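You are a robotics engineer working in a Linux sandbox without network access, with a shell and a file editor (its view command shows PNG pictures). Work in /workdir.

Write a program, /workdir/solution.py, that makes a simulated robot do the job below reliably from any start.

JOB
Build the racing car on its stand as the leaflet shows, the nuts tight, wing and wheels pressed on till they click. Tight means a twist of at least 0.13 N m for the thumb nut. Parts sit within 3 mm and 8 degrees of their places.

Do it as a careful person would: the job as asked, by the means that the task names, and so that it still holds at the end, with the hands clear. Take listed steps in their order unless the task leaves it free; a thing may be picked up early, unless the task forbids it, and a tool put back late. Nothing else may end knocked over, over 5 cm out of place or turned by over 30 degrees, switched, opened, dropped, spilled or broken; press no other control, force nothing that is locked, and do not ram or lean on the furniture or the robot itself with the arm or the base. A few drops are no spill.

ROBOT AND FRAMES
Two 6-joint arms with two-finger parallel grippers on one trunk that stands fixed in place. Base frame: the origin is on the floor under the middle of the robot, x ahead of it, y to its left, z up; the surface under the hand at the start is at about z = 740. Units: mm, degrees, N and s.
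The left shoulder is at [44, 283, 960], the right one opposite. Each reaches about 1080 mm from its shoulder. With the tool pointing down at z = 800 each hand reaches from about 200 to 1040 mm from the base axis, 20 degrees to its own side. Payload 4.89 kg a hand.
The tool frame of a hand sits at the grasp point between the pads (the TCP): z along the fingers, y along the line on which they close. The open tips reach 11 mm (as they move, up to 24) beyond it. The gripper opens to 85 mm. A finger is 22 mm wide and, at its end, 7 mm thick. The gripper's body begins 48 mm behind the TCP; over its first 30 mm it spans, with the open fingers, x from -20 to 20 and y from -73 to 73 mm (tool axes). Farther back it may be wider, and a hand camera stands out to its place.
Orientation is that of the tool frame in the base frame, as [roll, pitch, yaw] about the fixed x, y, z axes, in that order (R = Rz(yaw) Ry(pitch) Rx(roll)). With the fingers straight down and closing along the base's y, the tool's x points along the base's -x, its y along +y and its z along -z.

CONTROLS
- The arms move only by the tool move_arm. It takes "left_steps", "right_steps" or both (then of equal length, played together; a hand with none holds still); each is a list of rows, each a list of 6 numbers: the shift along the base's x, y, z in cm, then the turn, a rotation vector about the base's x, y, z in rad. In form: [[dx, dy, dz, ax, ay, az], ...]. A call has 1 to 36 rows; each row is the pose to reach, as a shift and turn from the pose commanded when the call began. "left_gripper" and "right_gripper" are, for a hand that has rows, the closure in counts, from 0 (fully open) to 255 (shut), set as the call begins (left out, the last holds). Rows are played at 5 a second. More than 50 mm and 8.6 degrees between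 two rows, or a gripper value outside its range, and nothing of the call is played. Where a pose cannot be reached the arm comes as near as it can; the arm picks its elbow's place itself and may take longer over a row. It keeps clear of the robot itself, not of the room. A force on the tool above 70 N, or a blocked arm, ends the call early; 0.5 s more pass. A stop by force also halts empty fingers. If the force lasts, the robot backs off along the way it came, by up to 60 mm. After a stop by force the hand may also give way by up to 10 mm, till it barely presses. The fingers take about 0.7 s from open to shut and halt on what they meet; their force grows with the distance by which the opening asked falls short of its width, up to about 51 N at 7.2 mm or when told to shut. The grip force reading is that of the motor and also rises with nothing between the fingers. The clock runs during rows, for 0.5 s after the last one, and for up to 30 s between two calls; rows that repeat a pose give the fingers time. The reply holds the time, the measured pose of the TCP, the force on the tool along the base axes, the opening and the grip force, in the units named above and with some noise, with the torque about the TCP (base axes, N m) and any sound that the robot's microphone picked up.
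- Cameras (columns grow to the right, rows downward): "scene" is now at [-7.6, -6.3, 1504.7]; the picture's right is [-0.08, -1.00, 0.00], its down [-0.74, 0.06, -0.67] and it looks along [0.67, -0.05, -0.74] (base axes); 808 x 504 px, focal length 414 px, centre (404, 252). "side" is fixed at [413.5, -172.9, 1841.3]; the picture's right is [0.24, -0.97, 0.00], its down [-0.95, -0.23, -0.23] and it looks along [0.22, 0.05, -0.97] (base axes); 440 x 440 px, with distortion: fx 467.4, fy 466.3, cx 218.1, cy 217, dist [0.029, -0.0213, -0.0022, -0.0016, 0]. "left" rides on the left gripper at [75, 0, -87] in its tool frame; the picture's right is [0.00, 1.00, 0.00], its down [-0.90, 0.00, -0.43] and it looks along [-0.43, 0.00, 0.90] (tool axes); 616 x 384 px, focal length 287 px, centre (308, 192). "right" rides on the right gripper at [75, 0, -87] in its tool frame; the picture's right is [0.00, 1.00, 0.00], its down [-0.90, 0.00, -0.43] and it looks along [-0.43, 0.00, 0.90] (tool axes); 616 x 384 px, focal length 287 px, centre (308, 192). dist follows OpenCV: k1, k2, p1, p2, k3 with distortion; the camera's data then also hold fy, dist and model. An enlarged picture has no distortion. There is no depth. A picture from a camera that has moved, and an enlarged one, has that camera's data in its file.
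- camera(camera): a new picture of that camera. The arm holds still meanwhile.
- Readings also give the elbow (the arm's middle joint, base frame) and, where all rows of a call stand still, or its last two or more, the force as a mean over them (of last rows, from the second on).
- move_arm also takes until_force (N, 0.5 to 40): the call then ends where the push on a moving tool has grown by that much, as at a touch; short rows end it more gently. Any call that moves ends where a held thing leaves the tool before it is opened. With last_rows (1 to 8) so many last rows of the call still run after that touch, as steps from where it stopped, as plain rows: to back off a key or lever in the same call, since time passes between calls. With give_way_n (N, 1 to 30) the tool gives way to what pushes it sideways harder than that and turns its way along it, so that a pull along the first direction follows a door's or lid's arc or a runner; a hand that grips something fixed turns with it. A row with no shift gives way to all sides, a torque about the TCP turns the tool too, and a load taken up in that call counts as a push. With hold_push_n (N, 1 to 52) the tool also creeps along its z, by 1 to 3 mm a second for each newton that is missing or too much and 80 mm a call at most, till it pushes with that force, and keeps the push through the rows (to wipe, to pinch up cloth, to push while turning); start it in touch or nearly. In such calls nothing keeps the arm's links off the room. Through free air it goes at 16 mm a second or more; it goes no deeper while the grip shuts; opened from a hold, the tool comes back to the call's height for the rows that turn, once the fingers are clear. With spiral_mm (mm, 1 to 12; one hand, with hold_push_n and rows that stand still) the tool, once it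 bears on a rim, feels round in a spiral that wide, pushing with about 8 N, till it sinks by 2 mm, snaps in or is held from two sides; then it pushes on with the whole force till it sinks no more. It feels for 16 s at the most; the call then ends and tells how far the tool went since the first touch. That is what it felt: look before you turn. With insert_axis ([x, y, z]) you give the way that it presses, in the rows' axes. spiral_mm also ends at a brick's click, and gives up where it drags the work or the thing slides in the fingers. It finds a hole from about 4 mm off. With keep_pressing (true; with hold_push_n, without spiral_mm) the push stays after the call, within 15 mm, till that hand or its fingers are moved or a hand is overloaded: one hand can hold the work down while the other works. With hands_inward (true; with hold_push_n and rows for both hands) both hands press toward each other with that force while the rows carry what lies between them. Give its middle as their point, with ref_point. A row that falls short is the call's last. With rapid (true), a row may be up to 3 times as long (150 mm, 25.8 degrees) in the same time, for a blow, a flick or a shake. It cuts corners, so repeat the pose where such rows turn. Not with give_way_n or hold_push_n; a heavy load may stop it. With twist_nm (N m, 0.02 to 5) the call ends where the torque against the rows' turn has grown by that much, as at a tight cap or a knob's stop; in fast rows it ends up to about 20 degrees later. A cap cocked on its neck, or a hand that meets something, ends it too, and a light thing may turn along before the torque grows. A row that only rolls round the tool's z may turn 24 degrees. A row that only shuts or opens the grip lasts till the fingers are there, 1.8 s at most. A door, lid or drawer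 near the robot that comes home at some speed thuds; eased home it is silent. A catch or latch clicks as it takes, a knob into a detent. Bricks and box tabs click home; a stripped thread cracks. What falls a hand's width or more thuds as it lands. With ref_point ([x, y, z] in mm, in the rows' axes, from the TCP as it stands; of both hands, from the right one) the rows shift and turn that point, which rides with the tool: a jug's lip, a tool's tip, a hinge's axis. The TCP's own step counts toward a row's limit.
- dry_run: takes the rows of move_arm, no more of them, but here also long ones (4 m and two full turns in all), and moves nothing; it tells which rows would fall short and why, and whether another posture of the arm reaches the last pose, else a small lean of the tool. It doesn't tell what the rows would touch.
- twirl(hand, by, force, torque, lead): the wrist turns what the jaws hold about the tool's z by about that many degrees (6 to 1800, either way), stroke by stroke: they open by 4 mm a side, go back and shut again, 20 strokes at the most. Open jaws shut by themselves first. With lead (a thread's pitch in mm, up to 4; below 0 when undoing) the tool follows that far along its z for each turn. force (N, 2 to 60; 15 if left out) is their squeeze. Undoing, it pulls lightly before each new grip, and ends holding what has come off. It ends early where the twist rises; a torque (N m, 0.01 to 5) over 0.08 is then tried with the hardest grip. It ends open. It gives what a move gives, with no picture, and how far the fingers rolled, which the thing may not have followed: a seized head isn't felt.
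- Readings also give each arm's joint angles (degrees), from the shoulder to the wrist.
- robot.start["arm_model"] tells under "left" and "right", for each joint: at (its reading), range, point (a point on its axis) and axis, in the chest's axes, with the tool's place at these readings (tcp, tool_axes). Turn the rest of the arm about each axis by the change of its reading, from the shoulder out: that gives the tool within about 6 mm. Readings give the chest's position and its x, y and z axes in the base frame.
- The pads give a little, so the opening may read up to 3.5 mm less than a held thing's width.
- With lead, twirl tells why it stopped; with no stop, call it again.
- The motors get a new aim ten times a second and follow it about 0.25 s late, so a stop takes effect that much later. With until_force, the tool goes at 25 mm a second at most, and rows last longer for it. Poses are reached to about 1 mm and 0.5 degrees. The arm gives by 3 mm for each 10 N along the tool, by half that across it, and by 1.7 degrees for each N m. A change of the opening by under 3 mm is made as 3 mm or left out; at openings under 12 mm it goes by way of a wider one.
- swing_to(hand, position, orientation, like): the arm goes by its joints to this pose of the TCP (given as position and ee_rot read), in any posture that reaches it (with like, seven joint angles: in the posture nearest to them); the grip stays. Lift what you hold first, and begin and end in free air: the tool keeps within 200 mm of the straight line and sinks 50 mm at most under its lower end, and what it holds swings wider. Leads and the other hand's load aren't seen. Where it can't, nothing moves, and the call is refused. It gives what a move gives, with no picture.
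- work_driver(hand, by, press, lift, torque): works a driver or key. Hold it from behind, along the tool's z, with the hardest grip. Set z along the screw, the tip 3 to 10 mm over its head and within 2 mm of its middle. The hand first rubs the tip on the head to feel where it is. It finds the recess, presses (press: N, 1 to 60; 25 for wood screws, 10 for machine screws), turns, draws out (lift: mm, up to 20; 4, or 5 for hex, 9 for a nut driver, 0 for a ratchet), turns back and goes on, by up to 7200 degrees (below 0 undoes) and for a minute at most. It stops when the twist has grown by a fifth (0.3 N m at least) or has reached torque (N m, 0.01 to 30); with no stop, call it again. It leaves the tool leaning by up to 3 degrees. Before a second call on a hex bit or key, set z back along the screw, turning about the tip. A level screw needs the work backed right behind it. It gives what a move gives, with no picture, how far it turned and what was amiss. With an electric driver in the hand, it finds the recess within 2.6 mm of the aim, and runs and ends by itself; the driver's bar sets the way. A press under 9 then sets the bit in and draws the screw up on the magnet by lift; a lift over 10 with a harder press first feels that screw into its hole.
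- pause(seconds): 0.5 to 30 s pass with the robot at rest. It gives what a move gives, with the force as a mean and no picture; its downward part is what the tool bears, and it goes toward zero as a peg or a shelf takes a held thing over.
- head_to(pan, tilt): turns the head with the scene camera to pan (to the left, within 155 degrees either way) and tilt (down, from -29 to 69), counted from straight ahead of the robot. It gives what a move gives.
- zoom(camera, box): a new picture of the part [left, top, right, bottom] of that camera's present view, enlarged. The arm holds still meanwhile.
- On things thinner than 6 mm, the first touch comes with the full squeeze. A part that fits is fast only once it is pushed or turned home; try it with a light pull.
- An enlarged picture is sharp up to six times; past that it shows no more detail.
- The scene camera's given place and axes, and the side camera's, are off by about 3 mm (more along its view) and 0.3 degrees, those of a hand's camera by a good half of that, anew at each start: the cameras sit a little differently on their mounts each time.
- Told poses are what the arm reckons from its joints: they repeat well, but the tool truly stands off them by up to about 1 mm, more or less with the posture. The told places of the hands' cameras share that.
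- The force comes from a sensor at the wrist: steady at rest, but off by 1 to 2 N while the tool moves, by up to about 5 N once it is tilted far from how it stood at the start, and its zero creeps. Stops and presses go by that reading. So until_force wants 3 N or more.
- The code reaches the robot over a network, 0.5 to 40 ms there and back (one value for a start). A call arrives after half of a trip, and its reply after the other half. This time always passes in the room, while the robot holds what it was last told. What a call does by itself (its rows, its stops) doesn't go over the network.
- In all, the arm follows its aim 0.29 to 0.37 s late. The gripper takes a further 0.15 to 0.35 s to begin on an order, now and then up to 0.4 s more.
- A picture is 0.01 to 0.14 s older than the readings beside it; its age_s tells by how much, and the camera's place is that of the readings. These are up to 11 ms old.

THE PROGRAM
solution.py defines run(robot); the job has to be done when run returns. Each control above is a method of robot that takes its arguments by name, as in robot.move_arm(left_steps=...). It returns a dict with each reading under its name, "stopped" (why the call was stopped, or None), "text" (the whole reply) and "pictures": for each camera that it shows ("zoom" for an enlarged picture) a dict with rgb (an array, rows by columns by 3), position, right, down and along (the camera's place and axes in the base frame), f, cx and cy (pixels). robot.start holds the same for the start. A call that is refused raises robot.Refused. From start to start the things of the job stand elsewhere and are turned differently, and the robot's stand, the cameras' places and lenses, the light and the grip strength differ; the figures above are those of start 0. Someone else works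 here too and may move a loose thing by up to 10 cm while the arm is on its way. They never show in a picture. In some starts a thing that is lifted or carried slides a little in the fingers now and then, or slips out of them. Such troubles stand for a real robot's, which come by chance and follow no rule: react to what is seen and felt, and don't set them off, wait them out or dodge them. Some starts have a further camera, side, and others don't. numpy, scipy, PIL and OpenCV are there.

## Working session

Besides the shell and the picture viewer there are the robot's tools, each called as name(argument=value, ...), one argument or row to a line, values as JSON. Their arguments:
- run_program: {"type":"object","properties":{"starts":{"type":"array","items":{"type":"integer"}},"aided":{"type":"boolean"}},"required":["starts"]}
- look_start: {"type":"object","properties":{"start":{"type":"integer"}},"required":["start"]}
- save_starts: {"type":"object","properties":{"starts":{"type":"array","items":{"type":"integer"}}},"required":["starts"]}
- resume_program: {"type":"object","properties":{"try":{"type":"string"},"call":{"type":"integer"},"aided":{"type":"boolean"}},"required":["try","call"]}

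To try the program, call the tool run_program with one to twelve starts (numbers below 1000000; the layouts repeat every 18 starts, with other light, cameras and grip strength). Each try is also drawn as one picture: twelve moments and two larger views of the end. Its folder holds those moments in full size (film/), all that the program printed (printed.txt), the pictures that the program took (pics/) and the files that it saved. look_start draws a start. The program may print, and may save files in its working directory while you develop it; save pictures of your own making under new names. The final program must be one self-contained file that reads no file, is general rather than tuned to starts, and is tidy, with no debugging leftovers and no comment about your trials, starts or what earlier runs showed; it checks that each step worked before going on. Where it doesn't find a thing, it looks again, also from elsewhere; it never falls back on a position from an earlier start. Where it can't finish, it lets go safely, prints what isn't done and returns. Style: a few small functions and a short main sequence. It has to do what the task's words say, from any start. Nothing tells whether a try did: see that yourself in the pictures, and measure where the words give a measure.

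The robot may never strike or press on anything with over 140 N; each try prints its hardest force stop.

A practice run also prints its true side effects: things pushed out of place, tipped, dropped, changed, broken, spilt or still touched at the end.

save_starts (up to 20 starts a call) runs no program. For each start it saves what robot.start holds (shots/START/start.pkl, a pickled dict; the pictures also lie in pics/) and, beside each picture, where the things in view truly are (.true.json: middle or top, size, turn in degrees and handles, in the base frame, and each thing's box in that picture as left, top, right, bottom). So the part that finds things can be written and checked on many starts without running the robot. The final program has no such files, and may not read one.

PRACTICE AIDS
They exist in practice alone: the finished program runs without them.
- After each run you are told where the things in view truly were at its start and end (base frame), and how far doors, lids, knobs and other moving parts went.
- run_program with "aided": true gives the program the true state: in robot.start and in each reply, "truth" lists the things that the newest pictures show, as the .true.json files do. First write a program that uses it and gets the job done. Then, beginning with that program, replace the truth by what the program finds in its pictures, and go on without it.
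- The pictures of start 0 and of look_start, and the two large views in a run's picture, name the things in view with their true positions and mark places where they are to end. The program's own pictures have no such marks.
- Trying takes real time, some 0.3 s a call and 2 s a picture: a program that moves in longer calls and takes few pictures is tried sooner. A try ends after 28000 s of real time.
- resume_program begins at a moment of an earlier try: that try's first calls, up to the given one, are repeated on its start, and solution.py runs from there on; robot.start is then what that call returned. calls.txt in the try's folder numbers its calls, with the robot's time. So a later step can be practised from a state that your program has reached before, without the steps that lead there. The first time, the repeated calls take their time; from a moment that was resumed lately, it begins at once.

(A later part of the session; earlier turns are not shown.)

```bash
cd /workdir; cat src/d_motion.py src/e_parts.py
```

```text
# ---------------------------------------------------------------- the arms

DOWN = turn("y", 180)


class Trouble(Exception):
    """A step did not go as planned."""


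class Hopeless(Exception):
    """The job cannot be finished."""


def posture(sign, tool):
    """The centres of the wrist's housings and its roll angle at a pose of the tool, or None out of reach."""
    shoulder, wrist = np.array([60, 420 * sign, 960]), apply(tool, (0, 0, -242))
    way = wrist - shoulder
    if np.hypot(*way[:2]) < 220:
        return None
    swing = np.arctan2(way[1], way[0]) + sign * np.arcsin(134 / np.hypot(*way[:2]))
    across = np.array([-np.sin(swing), np.cos(swing), 0])
    x, y, z = tool[:3, 2]
    link = np.array([-z * across[1], z * across[0], x * across[1] - y * across[0]])
    housing = wrist - 100 * unit(link)
    forearm = housing + 134 * sign * across
    roll = np.degrees(np.arctan2(link @ tool[:3, 1], -link @ tool[:3, 0]))
    if np.linalg.norm(link) < 0.45 or abs(roll) > 171 or not 230 < np.linalg.norm(forearm - shoulder) < 800:
        return None
    return np.array([wrist, housing, forearm]), roll


def straight(sign, start, goal, step):
    """Poses on the line to the goal, with the wrist rolling the way that its range allows; None if neither does."""
    relative = Rotation.from_matrix(start[:3, :3].T @ goal[:3, :3])
    quat = relative.as_quat(canonical=True)
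    twist = 2 * np.arctan2(quat[2], quat[3])
    swing = (relative * Rotation.from_rotvec((0, 0, -twist))).as_rotvec()
    move = goal[:3, 3] - start[:3, 3]
    for roll in (twist, twist - np.copysign(2 * np.pi, twist)):
        count = int(max(np.linalg.norm(move) / step, np.hypot(np.linalg.norm(swing), roll) / 0.14)) + 1
        poses = [shift(*move * k) @ start @ nudge([0, 0, 0, *swing * k]) @ nudge([0, 0, 0, 0, 0, roll * k])
                 for k in np.arange(1, count + 1) / count]
        if abs(roll) < 0.2:
            return poses
        before, *postures = (posture(sign, pose) for pose in (start, *poses))
        if all(postures) and np.abs(np.diff([p[1] for p in [before or postures[0], *postures]])).max() < 90:
            return poses
    return None


def play(robot, paths, opening=None, **options):
    """Moves hands through poses that lie a row apart; returns the last reply."""
    for first in range(0, max(map(len, paths.values())), 36):
        for hand, poses in paths.items():
            steps = [gap(hand.aim, pose) for pose in poses[first:first + 36]]
            options[hand.side + "_steps"] = [np.r_[move / 10, spin].tolist() for move, spin in steps]
            if opening is not None:
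                options[hand.side + "_gripper"] = int(round(255 * np.clip(1 - opening / WIDEST, 0, 1)))
        reply = robot.move_arm(**options)
        for hand, poses in paths.items():
            hand.aim = poses[first:first + 36][-1]
            hand.read(reply)
        if reply["stopped"]:
            break
    return reply


class Hand:
    """One arm with its gripper and camera.

    `aim` is the commanded pose of the tool and `pose` the measured one. While it has a `load`, `hold` is the tool's
    pose in the frame of that thing. From among things, `way_out` is the free pose to draw back to.
    """

    def __init__(self, robot, side):
        self.robot, self.side, self.sign = robot, side, 1 if side == "left" else -1
        self.camera, self.mount = Camera(robot, side), CAMERA
        self.load = self.hold = self.width = self.way_out = self.idle_force = None
        self.clicked = False
        self.read(robot.start)
        self.aim = self.pose

    def read(self, reply):
        self.pose = shift(*reply[self.side + "_position"]) @ turn("xyz", reply[self.side + "_ee_rot"])
        self.opening = reply[self.side + "_opening"]
        self.force = np.array(reply.get(self.side + "_mean force", reply[self.side + "_contact_force"]))
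        self.clicked |= any(sound in str(reply.get("heard")) for sound in ("snap", "click"))
        if reply.get("stopped"):
            self.aim = self.pose

    def holds(self):
        return self.width - min(7, self.width / 2) < self.opening < self.width + 3

    def check_load(self, reply):
        if self.load and ("left the tool" in (reply["stopped"] or "") or not self.holds()):
            raise Trouble(f"the {self.load.kind.name} slipped out of the fingers")

    def follow(self, poses, opening=None):
        """Moves through poses in free air, and corrects the last one if need be."""
        for _ in range(2):
            reply = play(self.robot, {self: poses + poses[-1:]}, opening)
            self.check_load(reply)
            distance, angle = apart(self.pose, poses[-1])
            if reply["stopped"] or distance > 3 and np.linalg.norm(self.force) > 9:
                raise Trouble(f"the {self.side} arm met something")
            if distance < 3 and angle < 2:
                return
            self.aim = self.pose
            poses = self.line(poses[-1], 10)
        raise Trouble(f"the {self.side} arm did not arrive")

    def line(self, goal, step):
        poses = straight(self.sign, self.aim, goal, step)
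        if poses is None:
            raise Trouble(f"the {self.side} arm cannot reach that far")
        return poses

    def move(self, goal, step=20):
        self.follow(self.line(goal, step))

    def feel(self, goal, force, step):
        """Moves gently to the goal; returns whether it touched something on the way."""
        start, way = self.aim, unit(gap(self.aim, goal)[0])
        reply = play(self.robot, {self: self.line(goal, step)}, until_force=force)
        self.check_load(reply)
        if "on the row's line" in (reply["stopped"] or ""):
            self.aim = shift(*way * (way @ gap(start, self.pose)[0])) @ start
        return bool(reply["stopped"])

    def bring(self, goal, way):
        """Lines the load up with a pose near by, as seen along a way.

        The tool goes in steps of about a millimetre; what is left over is made up for by a slight tilt.
        """
        self.move(goal @ self.hold, 5)
        for _ in range(3):
            here = self.carried().pose
            miss = np.cross(way, np.cross(gap(here, goal)[0], way))
            steps, axis = np.where(np.abs(miss) > 0.8, miss, 0), self.pose[:3, 2]
            lever = axis @ gap(self.pose, here)[0]
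            tilt = np.cross(axis, miss - steps) / lever
            if not steps.any() and np.linalg.norm(tilt) < max(0.2 / lever, 0.005):
                return
            self.move(shift(*steps) @ self.aim @ nudge([0, 0, 0, *tilt @ self.aim[:3, :3]]))

    def grip(self, opening):
        play(self.robot, {self: [self.aim] * 5}, opening)

    def draw_back(self):
        if self.way_out is not None:
            self.move(self.way_out)
            self.way_out = None

    def look(self, *frames):
        """Lets the arm settle and takes a view for each frame of points, a whole picture for None."""
        self.read(self.robot.pause(seconds=0.5))
        if max(apart(self.aim, self.pose)) > 1.2:
            self.aim = self.pose
        return [self.camera.snap(self.pose @ self.mount, points) for points in frames]

    def calibrate(self):
        """Finds how the camera sits on its mount from where it sees the finger tips."""
        sights = []
        for opening in (12, 40, 85):
            self.grip(opening)
            view, = self.look(apply(self.pose, np.vstack([pads(85).corners, pads(12).corners])))
            sights.append((view, pads(self.opening), self.pose, False))
        self.mount = self.mount @ align(sights, self.pose, (0,) * 6, (2, 2, 3, 0.12, 0.15, 0.15))[1]

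    def carried(self):
        return Thing(self.load.kind, self.pose @ inverse(self.hold))

    def shapes(self):
        carried = [(self.load.kind.model, self.carried().pose)] if self.load else []
        return [(gripper(round(self.opening)), self.pose), *carried]


# ---------------------------------------------------------------- the parts and their places

ONE_WAY = [np.eye(4)]
TWO_WAYS = [np.eye(4), turn("z", 180)]
UP = np.array([0.0, 0.0, 1.0])


SIDES, ENDS, BACK = (("x", 90), ("x", -90)), (("y", 90), ("y", -90)), (("x", 180),)


def any_way(axis):
    return [turn(axis, angle) for angle in range(0, 360, 15)]


@dataclass(eq=False)
class Kind:
    """A sort of part."""
    name: str
    model: Model
    colour: str             # the colour by which it is spotted
    twins: list             # turns that make no difference to it
    grips: list             # points to grip, each with the axis along which the fingers close and the width there
    tumbles: tuple          # turns from its usual way to lie to the other ones
    travel: float           # how far it slides into its place
    short: float = 0.0      # how much of that is left to do once it has been led in
    push: float = 3.0       # the force with which it is led in; more would tip the car or twist it in the fingers
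    snaps: bool = False     # whether it is pressed home from there before it is let go
    inward: tuple = (0, 0, -1)
    plain: float = 0.5      # the score from which it counts as plainly seen
    count: int = 1
    holder: Model = None    # what it stands in until it is taken

    def on_table(self, turned):
        return shift(z=-apply(turned, self.model.corners)[:, 2].min()) @ turned

    @cached_property
    def rests(self):
        """Its ways to lie, the usual one first, each as a pose over the table and the yaw after which it repeats."""
        poses = [shift(z=-(self.holder or self.model).low[2]), *(self.on_table(turn(*way)) for way in self.tumbles)]
        return [(pose, 360 // sum((pose @ twin)[2, :3] @ pose[2, :3] > 0.99 for twin in self.twins)) for pose in poses]

    def tumbled(self, pose):
        """By how many degrees a pose is off the usual way to lie."""
        return min(np.degrees(np.arccos(np.clip((pose @ twin)[2, 2], -1, 1))) for twin in self.twins)

    def leaning(self, rest):
        """Poses just over the table, level or on an edge, from which it falls into a rest."""
        yield shift(z=4) @ rest
        corners, middle = apply(rest, self.model.corners), apply(rest, self.model.middle)
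        foot = corners[corners[:, 2] < 1] - middle
        for angle, yaw in product((30, 45, 60), range(0, 360, 90)):
            leant = turn("zy", (yaw, angle))
            if apply(leant, foot)[:, 0].max() > 0.2 * np.linalg.norm(apply(leant, foot)[:, ::2], axis=1).max():
                yield shift(z=4) @ self.on_table(leant @ rest)

    @cached_property
    def holds(self):
        """The ways to hold it: the tool's pose in its frame, the width there, and how poor a hold that is."""
        holds = []
        for rank, (point, axis, width) in enumerate(self.grips):
            for lean, roll, aside, depth in product(range(0, 360, 15), (0, 180), (0, -7, 7), (9, 6, 3, 1, -1.5)):
                facing = turn("x", 90 * (axis == "z")) @ turn("zyz", (roll, 180 + lean, 90 * (axis == "x")))
                hold = shift(*point) @ facing @ shift(aside, 0, depth - tip(width))
                covers = depth + (6 - abs(aside) / 2) * abs(np.sin(np.radians(2 * lean))) >= 3
                if covers and not collide(self.model, np.eye(4), gripper(round(width + 4)), hold, 1.2):
                    holds.append((hold, width, 2 * (9 - depth) + 2 * abs(aside) + rank))
        return holds


@dataclass(eq=False)
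class Thing:
    """A part with its pose. It is `sure` once a hand has seen it there from near by."""
    kind: Kind
    pose: np.ndarray
    sure: bool = False

    @property
    def middle(self):
        return apply(self.pose, self.kind.model.middle)

    @property
    def bottom(self):
        return apply(self.pose, self.kind.model.corners)[:, 2].min()

    def holder(self):
        stands = self.kind.holder and abs(self.pose[2, 3] + self.kind.holder.low[2] - TABLE) < 2.5
        return [(self.kind.holder, self.pose)] if stands else []


chassis = Kind("chassis", CHASSIS, "dark", ONE_WAY, [((-12, -3.5, 48), "y", 20.1)], (("x", 0),), 3,
               plain=0.35, holder=STAND)
controller = Kind("controller", CONTROLLER, "red", TWO_WAYS,
                  [((0, 0, 13), "y", 25.8), ((0, 0, 13), "x", 29.9), ((0, 0, 11.4), "z", 22.7)],
                  (SIDES[0], ENDS[0], *BACK), 7, push=5.5)
receiver = Kind("receiver", RECEIVER, "yellow", ONE_WAY,
                [((0, 0, 12.5), "y", 21.7), ((0, 0, 12.5), "x", 29.7), ((0, 0, 9.3), "z", 18.6)],
                SIDES + ENDS + BACK, 7, push=5.5)
servo = Kind("servo", SERVO, "purple", ONE_WAY,
             [((0, 0, 19), "y", 15.8), ((0, 0, 16), "x", 33.9), ((0, 0, 8), "x", 33.9), ((13, 0, 13.75), "z", 27.5)],
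             (*SIDES, ("y", 90), ("y", -79)), 7, push=5)
motor = Kind("motor", MOTOR, "green", TWO_WAYS,
             [((0, 0, 21.5), "y", 44), *[((0, y, 13), "x", 26.1) for y in (0, -8, 8)]], SIDES[:1], 11.5)
battery = Kind("battery", BATTERY, "blue", TWO_WAYS,
               [*[((x, 0, 15), "y", 33.8) for x in (0, -28, 28)], ((0, 10, 11), "z", 22)], (SIDES[0], ENDS[0], *BACK),
               7, push=5.5)
strap = Kind("strap", STRAP, "orange", TWO_WAYS,
             [*[((x, 0, 11.5), "y", 11.6) for x in (0, -12, 12)], ((0, 0, 1.6), "y", 16), ((0, 3, 7.25), "z", 14.5),
              *[((x, 3, 1.6), "z", 3.2) for x in (-42, 42)]],
             (("x", 101), *BACK), 11, push=4.5)
nut = Kind("thumb nut", NUT, "yellow", any_way("z"), [((0, 0, z), "y", 18.9) for z in (7, 5)], (SIDES[0], *BACK), 8,
           short=3.7, push=4, count=2)
aerial = Kind("aerial", AERIAL, "pink", any_way("z"), [((0, 0, 104), "y", 4.4), ((0, 0, 27), "y", 9.8)],
              (("x", 91.5),), 16, plain=0.35, holder=BLOCK)
wing = Kind("wing", WING, "white", ONE_WAY,
            [((0, 0, 12.5), "y", 9.7), *[((5.3, y, 6), "x", 44.6) for y in (0, -30, 30)]],
            SIDES + ENDS[:1] + BACK, 10.2, short=2, snaps=True)
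bumper = Kind("bumper", BUMPER, "grey", TWO_WAYS,
              [((0, 0, 13), "x", 20), *[((0, s * 38.5, 15), "x", 20) for s in BOTH],
               *[((4, y, 8.2), "z", 16.4) for y in (0, -26, 26)]],
              ENDS[:1], 23, short=18)
wheel = Kind("wheel", WHEEL, "dark", any_way("y"), [((0, 0, 0), "x", 55.4), ((0, 0, 21), "y", 23.8)],
             (("x", 0), *SIDES), 15, short=4, push=5, snaps=True, inward=(0, 1, 0), count=4, holder=RACK)
# The easiest to tell come first, so that what they cover is not taken for one of the others.
KINDS = (wheel, battery, strap, wing, servo, motor, controller, aerial, receiver, nut, bumper)

# The leaflet's steps, with the seats in the chassis's frame.
STEPS = [(controller, shift(28, -25, 43)), (receiver, shift(-12, -25, 43)), (servo, shift(-56, -25, 43)),
         (motor, shift(70, 0, 44.5)), (battery, shift(-14, 24, 43)), (strap, shift(-14, 24, 65)),
         *[(nut, shift(x, y, 68.2)) for x, y in STUDS],
         (aerial, shift(69, -37, 43)), (wing, shift(124, 0, 89.8)), (bumper, shift(-128, 0, 43)),
         *[(wheel, shift(x, s * 67.4, 56) @ turn("z", 90 + s * 90)) for x in (100, -100) for s in BOTH]]
```

```bash
cd /workdir; cat src/f_bench.py
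```

```text
# ---------------------------------------------------------------- the bench and the ways over it

class Bench:
    """All that is known of the work place."""

    def __init__(self, robot):
        self.robot, self.head = robot, Camera(robot, "scene")
        self.hands = Hand(robot, "left"), Hand(robot, "right")
        self.eye = None                     # the pose of the head's camera
        self.car = self.stand = None        # the chassis, and its pose when it is in its place
        self.fixtures = []                  # models and poses of what stays where it is
        self.loose, self.refuted = [], []   # parts on the table; sightings that were wrong
        self.fitted = []                    # kinds and seats of the parts on the car
        self.handled = set()                # the kinds of which a part may have tumbled
        self.tried = []                     # kinds and hands of the attempts that have gone wrong
        self.failed = []                    # poses of a tool at which a grasp has failed
        self.lenience = 0.0                 # by how much a sighting may fall short, once a search has found nothing

    def other(self, hand):
        return self.hands[hand is self.hands[0]]

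    def place(self, kind, seat):
        return (self.stand if kind is chassis else self.car.pose) @ seat

    def leave(self, thing):
        """Notes that a thing has left a hand; it has to be looked at again before it is taken."""
        thing.sure = False
        if thing is not self.car:
            self.loose.append(thing)

    def misplaced(self, slack, angle):
        """Whether the car has slid along its stand by more than the slack, or has left its bed between the cheeks."""
        along, *across = (inverse(self.stand) @ self.car.pose)[:3, 3]
        return abs(along) > slack or np.linalg.norm(across) > 2 or apart(self.stand, self.car.pose)[1] > angle

    def strapped(self):
        """Whether the car can be lifted by its strap."""
        return [kind for kind, _ in self.fitted].count(nut) == nut.count

    def occupied(self, seat):
        return any(apart(seat, taken)[0] < 1 for _, taken in self.fitted)

    def shapes(self, without=None):
        """The models and poses of everything but the hands, what they hold, and one thing."""
        held = [without, *(hand.load for hand in self.hands)]
        things = [thing for thing in (self.car, *self.loose) if thing and thing not in held]
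        return (self.fixtures + [(thing.kind.model, thing.pose) for thing in things]
                + [shape for thing in self.loose for shape in thing.holder()]
                + [(kind.model, self.car.pose @ seat) for kind, seat in self.fitted])

    def blockers(self, without=None):
        """What may hide a thing from a camera."""
        shapes = [shape for shape in self.shapes(without) if shape[0] not in (RACK, BLOCK)]
        return shapes + [shape for hand in self.hands for shape in hand.shapes()]

    def obstacles(self, hand, without=None):
        """What a hand must keep clear of. The other hand counts if it is at work; otherwise it makes room."""
        other = self.other(hand)
        busy = other.load or other.way_out is not None
        return self.shapes(without) + ([*other.shapes(), (BULK, other.pose)] if busy else [])

    def missing(self, kind):
        known = [thing.kind for thing in (*self.loose, *(hand.load for hand in self.hands)) if thing]
        return kind.count - (known + [fitted for fitted, _ in self.fitted]).count(kind)


def moving_shapes(tool, opening, carried=None):
    """The models and poses of a hand; `carried` is the model of its load and the tool's pose in that model's frame."""
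    load = [(carried[0], tool @ inverse(carried[1]))] if carried else []
    return [(gripper(round(opening)), tool), (BULK, tool), *load]


def free(hand, tool, opening, obstacles, margin, carried=None):
    """Whether a hand can be at a pose."""
    joints, moving = posture(hand.sign, tool), moving_shapes(tool, opening, carried)
    if joints is None or joints[0][:, 2].min() < TABLE + 75:
        return False
    if min(apply(pose, model.corners)[:, 2].min() for model, pose in moving[:2]) < TABLE + 1.2:
        return False
    for model, pose in obstacles:
        if any(collide(*shape, model, pose, margin) for shape in moving):
            return False
        if model.reach > 55 and model.distance(apply(inverse(pose), joints[0])).min() < 62:
            return False
    return True


def free_line(hand, start, goal, opening, obstacles, margin, carried=None):
    poses = straight(hand.sign, start, goal, 10 + 2 * margin)
    return poses is not None and all(free(hand, pose, opening, obstacles, margin, carried) for pose in poses)


def strain(hand, tool):
    """How awkward a pose is for an arm; upright, near and with the wrist in mid range is easiest."""
    joints = posture(hand.sign, tool) if tool[2, 2] < -0.45 else None
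    stretch = np.linalg.norm(joints[0][2, :2] - (60, 420 * hand.sign)) if joints else 0
    if stretch < 230:
        return np.inf
    return np.degrees(np.arccos(min(-tool[2, 2], 1))) + 0.03 * abs(joints[1]) + 0.03 * stretch


def route(bench, hand, goal, opening):
    """Poses that lead up, across and down to the goal, clear of everything."""
    carried = (hand.load.kind.model, hand.hold) if hand.load else None
    width = hand.opening if hand.load else opening
    # A part that has just fallen cannot be where the hand is.
    guessed = next((thing for thing in bench.loose if not thing.sure and collide(
        thing.kind.model, thing.pose, gripper(round(width)), hand.aim, 2)), None)
    obstacles = bench.obstacles(hand, guessed)

    def raised(tool, height):
        lowest = min(apply(pose, model.corners)[:, 2].min() for model, pose in moving_shapes(tool, 0, carried))
        return shift(z=max(0, TABLE + height - lowest)) @ tool

    beside = [shift(x, y * hand.sign) @ goal for x, y in ((-20, 150), (-20, -150), (-200, 0))]
    detours = [], *([pose] for pose in beside), [shift(520, 150 * hand.sign, TABLE + 330) @ DOWN]
    for detour, height in product(detours, (70, 105, 140, 180, 230, 300)):
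        corners = [hand.aim, *(raised(pose, height) for pose in (hand.aim, *detour, goal)), goal]
        legs = list(zip(corners, corners[1:], [1, *[12] * (len(detour) + 1), 1]))
        legs = [leg for leg in legs if max(apart(*leg[:2])) > 0.01]
        if all(free_line(hand, start, end, width, obstacles, margin, carried) for start, end, margin in legs):
            return [pose for start, end, _ in legs for pose in straight(hand.sign, start, end, 45) + [end]] or [goal]
    raise Trouble(f"the {hand.side} arm finds no free way")


def park(bench, hand):
    """Takes an idle hand out of the other's way and out of the head's view."""
    home = shift(400, 520 * hand.sign, TABLE + 360) @ DOWN
    if not hand.load and hand.way_out is None and apart(hand.aim, home)[0] > 20:
        hand.follow(route(bench, hand, home, hand.opening))


def travel(bench, hand, goal, opening=None):
    park(bench, bench.other(hand))
    hand.draw_back()
    if opening is not None and opening < hand.opening - 3:
        hand.grip(opening)
    hand.follow(route(bench, hand, goal, max(hand.opening, opening or 0)), opening)


@dataclass
class Grasp:
    """A way to take a thing and to put it down again."""
    hand: Hand
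    hold: np.ndarray        # the tool's pose in the thing's frame
    width: float
    tool: np.ndarray        # the tool's pose as it grips
    way_out: np.ndarray     # its pose before and after that
    goal: np.ndarray        # the thing's pose at the end


def way_out(hand, tool, opening, obstacles, carried=None):
    """A free pose that lies a straight move away from a pose among things, or None."""
    level = unit(tool[:3, 2] * (-1, -1, 0))
    for way in (UP, -tool[:3, 2], level + 0.12 * UP)[:1 if tool[2, 2] < -0.99 else 3]:
        goal = shift(*55 * way) @ tool
        if strain(hand, goal) < np.inf and free_line(hand, tool, goal, opening, obstacles, 1.5, carried):
            return goal
    return None


def outward(kind, pose, distance):
    """The pose of a part that stands this far out of its place."""
    return pose @ shift(*-distance * np.array(kind.inward))


def suits_seat(kind, hold):
    """Whether a part can be fitted in this hold.

    No finger may lie across its way, a nut must turn with the wrist, and the wing must not hide the car.
    """
    return not (abs(hold[:3, 1] @ kind.inward) > 0.5 or kind is nut and np.abs(hold[:2, 2:]).max() > 0.01
                or kind is wing and (hold @ CAMERA)[0, 3] > 30)


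def arrival(hand, kind, hold, width, goal, obstacles, seated):
    """The goal, turned as suits the arm, if a part so held can be brought there and let go; otherwise None."""
    for pose in sorted((goal @ twin for twin in kind.twins), key=lambda pose: strain(hand, pose @ hold)):
        end, hover = pose @ hold, shift(z=30) @ pose @ hold
        if strain(hand, end) == np.inf or seated and not suits_seat(kind, hold):
            break
        if seated:
            end = outward(kind, pose, 0 if kind.snaps else kind.short) @ hold
            hover = outward(kind, pose, kind.travel + 12) @ hold
        if (abs(end[2, 1]) < 0.55 and free(hand, end, width + 4, obstacles, 1.5)
                and way_out(hand, end, width + 4, obstacles) is not None
                and free_line(hand, hover, shift(z=30) @ hover, width, obstacles, 1.5, (kind.model, hold))):
            return pose
    return None


def grips_on(bench, thing, hands, indices):
    """The ways to put holds on a thing, the easiest first: the cost, the hand, the hold's index and the tool's pose."""
    kind, options = thing.kind, []
    for hand, index, twin in product(hands, indices, kind.twins):
        hold, _, poorness = kind.holds[index]
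        tool = thing.pose @ twin @ hold
        failures = bench.tried.count((kind, hand)) + 3 * sum(
            np.linalg.norm(tool - other) < 5 and abs(tool[:3, 1] @ other[:3, 1]) > 0.9 for other in bench.failed)
        options.append((poorness + strain(hand, tool) + 25 * failures, hand, index, tool))
    return sorted((option for option in options if option[0] < np.inf), key=lambda option: option[0])


def departure(hand, thing, index, tool, obstacles):
    """The way out with a thing from a pose at which it is gripped, or None if there is no room to take it so."""
    model, (hold, width, _) = thing.kind.model, thing.kind.holds[index]
    if not (free(hand, tool, width + 8, obstacles, 2) and free(hand, tool, width, [], 0)):
        return None
    # A thing lifts freely off what it stands in or leans against.
    untouched = [shape for shape in obstacles if not collide(model, thing.pose, *shape, 2)]
    return way_out(hand, tool, width + 8, untouched, (model, hold))


def plan_grasp(bench, thing, goals, hands, seated=False):
    """The easiest grasp with which a thing gets to the first of the goals that can be had, or None."""
    kind, options = thing.kind, grips_on(bench, thing, hands, range(len(thing.kind.holds)))
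    obstacles = {hand: bench.obstacles(hand, thing) for hand in hands}

    @cache
    def exit_pose(rank):
        _, hand, index, tool = options[rank]
        return departure(hand, thing, index, tool, obstacles[hand])

    for wish in goals:
        best, least, endings = None, np.inf, {}
        for rank, (cost, hand, index, tool) in enumerate(options):
            hold, width, _ = kind.holds[index]
            if cost + 20 >= least or not seated and exit_pose(rank) is None:
                continue
            if (hand, index) not in endings:
                endings[hand, index] = arrival(hand, kind, hold, width, wish, obstacles[hand], seated)
            goal = endings[hand, index]
            if goal is not None and cost + strain(hand, goal @ hold) < least and exit_pose(rank) is not None:
                best, least = Grasp(hand, hold, width, tool, exit_pose(rank), goal), cost + strain(hand, goal @ hold)
        if best:
            return best
    return None


def offers(bench, thing, hand, point, wanted):
    """Different grasps with which a hand leans to its own side and shows a thing at a point for the wanted hold."""
    kind, obstacles, offered = thing.kind, bench.shapes(thing), []
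    for _, _, index, tool in grips_on(bench, thing, [hand], range(len(kind.holds))):
        hold, width, _ = kind.holds[index]
        if any(np.less(apart(tool, earlier), (6, 20)).all() for earlier in offered):
            continue
        if (exit_pose := departure(hand, thing, index, tool, obstacles)) is not None:
            offered.append(tool)
            for lean in (45, 60):
                ways = [turn("zx", (roll, -lean * hand.sign)) @ DOWN @ inverse(hold) for roll in range(0, 360, 15)]
                way = min(ways, key=lambda way: min((way @ twin @ wanted)[2, 2] for twin in kind.twins))
                goal = shift(*point - apply(way, kind.model.middle)) @ way
                if strain(hand, goal @ hold) < np.inf and free(hand, goal @ hold, width, obstacles, 12):
                    yield Grasp(hand, hold, width, tool, exit_pose, goal)


def plan_handover(bench, thing, goal, hand, point):
    """The grasps with which the other hand takes a tumbled thing and this one takes it over for its seat, or None."""
    kind, obstacles = thing.kind, bench.shapes(thing)
    endings = {index: pose for index, (hold, width, poorness) in enumerate(kind.holds)
               if poorness < 23 and (pose := arrival(hand, kind, hold, width, goal, obstacles, True)) is not None}
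    if not endings:
        return None
    best = min(endings, key=lambda index: kind.holds[index][2] + strain(hand, endings[index] @ kind.holds[index][0]))
    for first in islice(offers(bench, thing, bench.other(hand), point, kind.holds[best][0]), 30):
        offered = first.goal @ first.hold
        giver = moving_shapes(offered, first.width + 8)
        for _, _, index, tool in grips_on(bench, Thing(kind, first.goal), [hand], endings):
            hold, width, _ = kind.holds[index]
            if not free(hand, tool, width + 8, giver, 4):
                continue
            way_in = way_out(hand, tool, width + 8, [*obstacles, *giver, (kind.model, first.goal)])
            taker = moving_shapes(tool, width, (kind.model, inverse(first.goal) @ tool))
            if way_in is not None and way_out(first.hand, offered, first.width + 4, taker) is not None:
                return first, Grasp(hand, hold, width, tool, way_in, endings[index])
    return None


def plan_drag(bench, thing):
    """A hand, poses for its shut fingers on the way to a thing and just over it, and a shift into the open; or None."""
    model, shapes = thing.kind.model, bench.shapes(thing)

    def room(move, margins):
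        return sum(not any(collide(model, move @ thing.pose, *shape, margin) for shape in shapes) for margin in margins)

    moves = [shift(*apply(turn("z", yaw), (45, 0, 0))) for yaw in range(0, 360, 20)]
    moves = [move for move in moves if all(room(shift(*share * move[:3, 3]), [-2]) for share in (0.1, 0.3, 0.6))]
    moves = sorted(moves, key=lambda move: -room(move, range(0, 60, 4)))[:4]
    for lean, move, yaw, roll in product((0, 20, 40, 55), moves, range(0, 360, 30), range(0, 360, 90)):
        tool = shift(*thing.middle) @ turn("zyz", (roll, lean, yaw)) @ DOWN @ shift(z=-tip(0))
        hand = min(bench.hands, key=lambda hand: strain(hand, tool))
        while collide(gripper(0), tool, model, thing.pose, 3):
            tool = shift(z=1) @ tool
        if strain(hand, tool) < np.inf and free_line(hand, shift(z=-3) @ tool, move @ tool, 0, shapes, 2):
            ways = [way_out(hand, pose, 0, shapes) for pose in (tool, move @ tool)]
            if all(way is not None for way in ways):
                return hand, ways[0], tool, move
    return None


def viewpoint(bench, thing, earlier=()):
    """The hand and the pose of its tool from which a thing shows best, well to the side of the earlier views."""
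    model, options = thing.kind.model, []
    points, shapes = apply(thing.pose, model.points[::len(model.points) // 40 + 1]), bench.shapes(thing)
    hands = [hand for hand in bench.hands if not hand.load and hand.way_out is None]
    for yaw, lean in product(range(0, 360, 30), (10, -5, -20, -35)):
        tool = turn("yz", (lean, yaw)) @ DOWN
        along = (tool @ CAMERA)[:3, 2]
        eye = thing.middle - along * (190 + model.reach)
        tool = shift(*eye - (tool @ CAMERA)[:3, 3]) @ tool
        hidden = np.any([shape.hides(apply(inverse(pose), eye), apply(inverse(pose), points)) for shape, pose in shapes
                         if shape not in (RACK, BLOCK)], axis=0)
        # Which way round a thing lies is told by its top, or by either face of a wheel.
        facing = abs(along @ thing.pose[:3, 1]) if thing.kind is wheel else max(-along @ thing.pose[:3, 2], 0)
        same = any(view.pose[:3, 2] @ along > 0.85 for view in earlier)
        cost = 150 * (hidden.mean() + max(0, 0.45 - facing) + same)
        options += [(cost + strain(hand, tool) + 0.05 * apart(hand.aim, tool)[1] + 0.02 * apart(hand.aim, tool)[0],
                     hand, tool) for hand in hands]
    for cost, hand, tool in sorted(options, key=lambda option: option[0]):
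        if cost < np.inf and free_line(hand, shift(z=40) @ tool, tool, WIDEST, bench.obstacles(hand), 12):
            with suppress(Trouble):
                route(bench, hand, tool, WIDEST)
                return hand, tool
    raise Trouble(f"no hand can get a look at the {thing.kind.name}")
```

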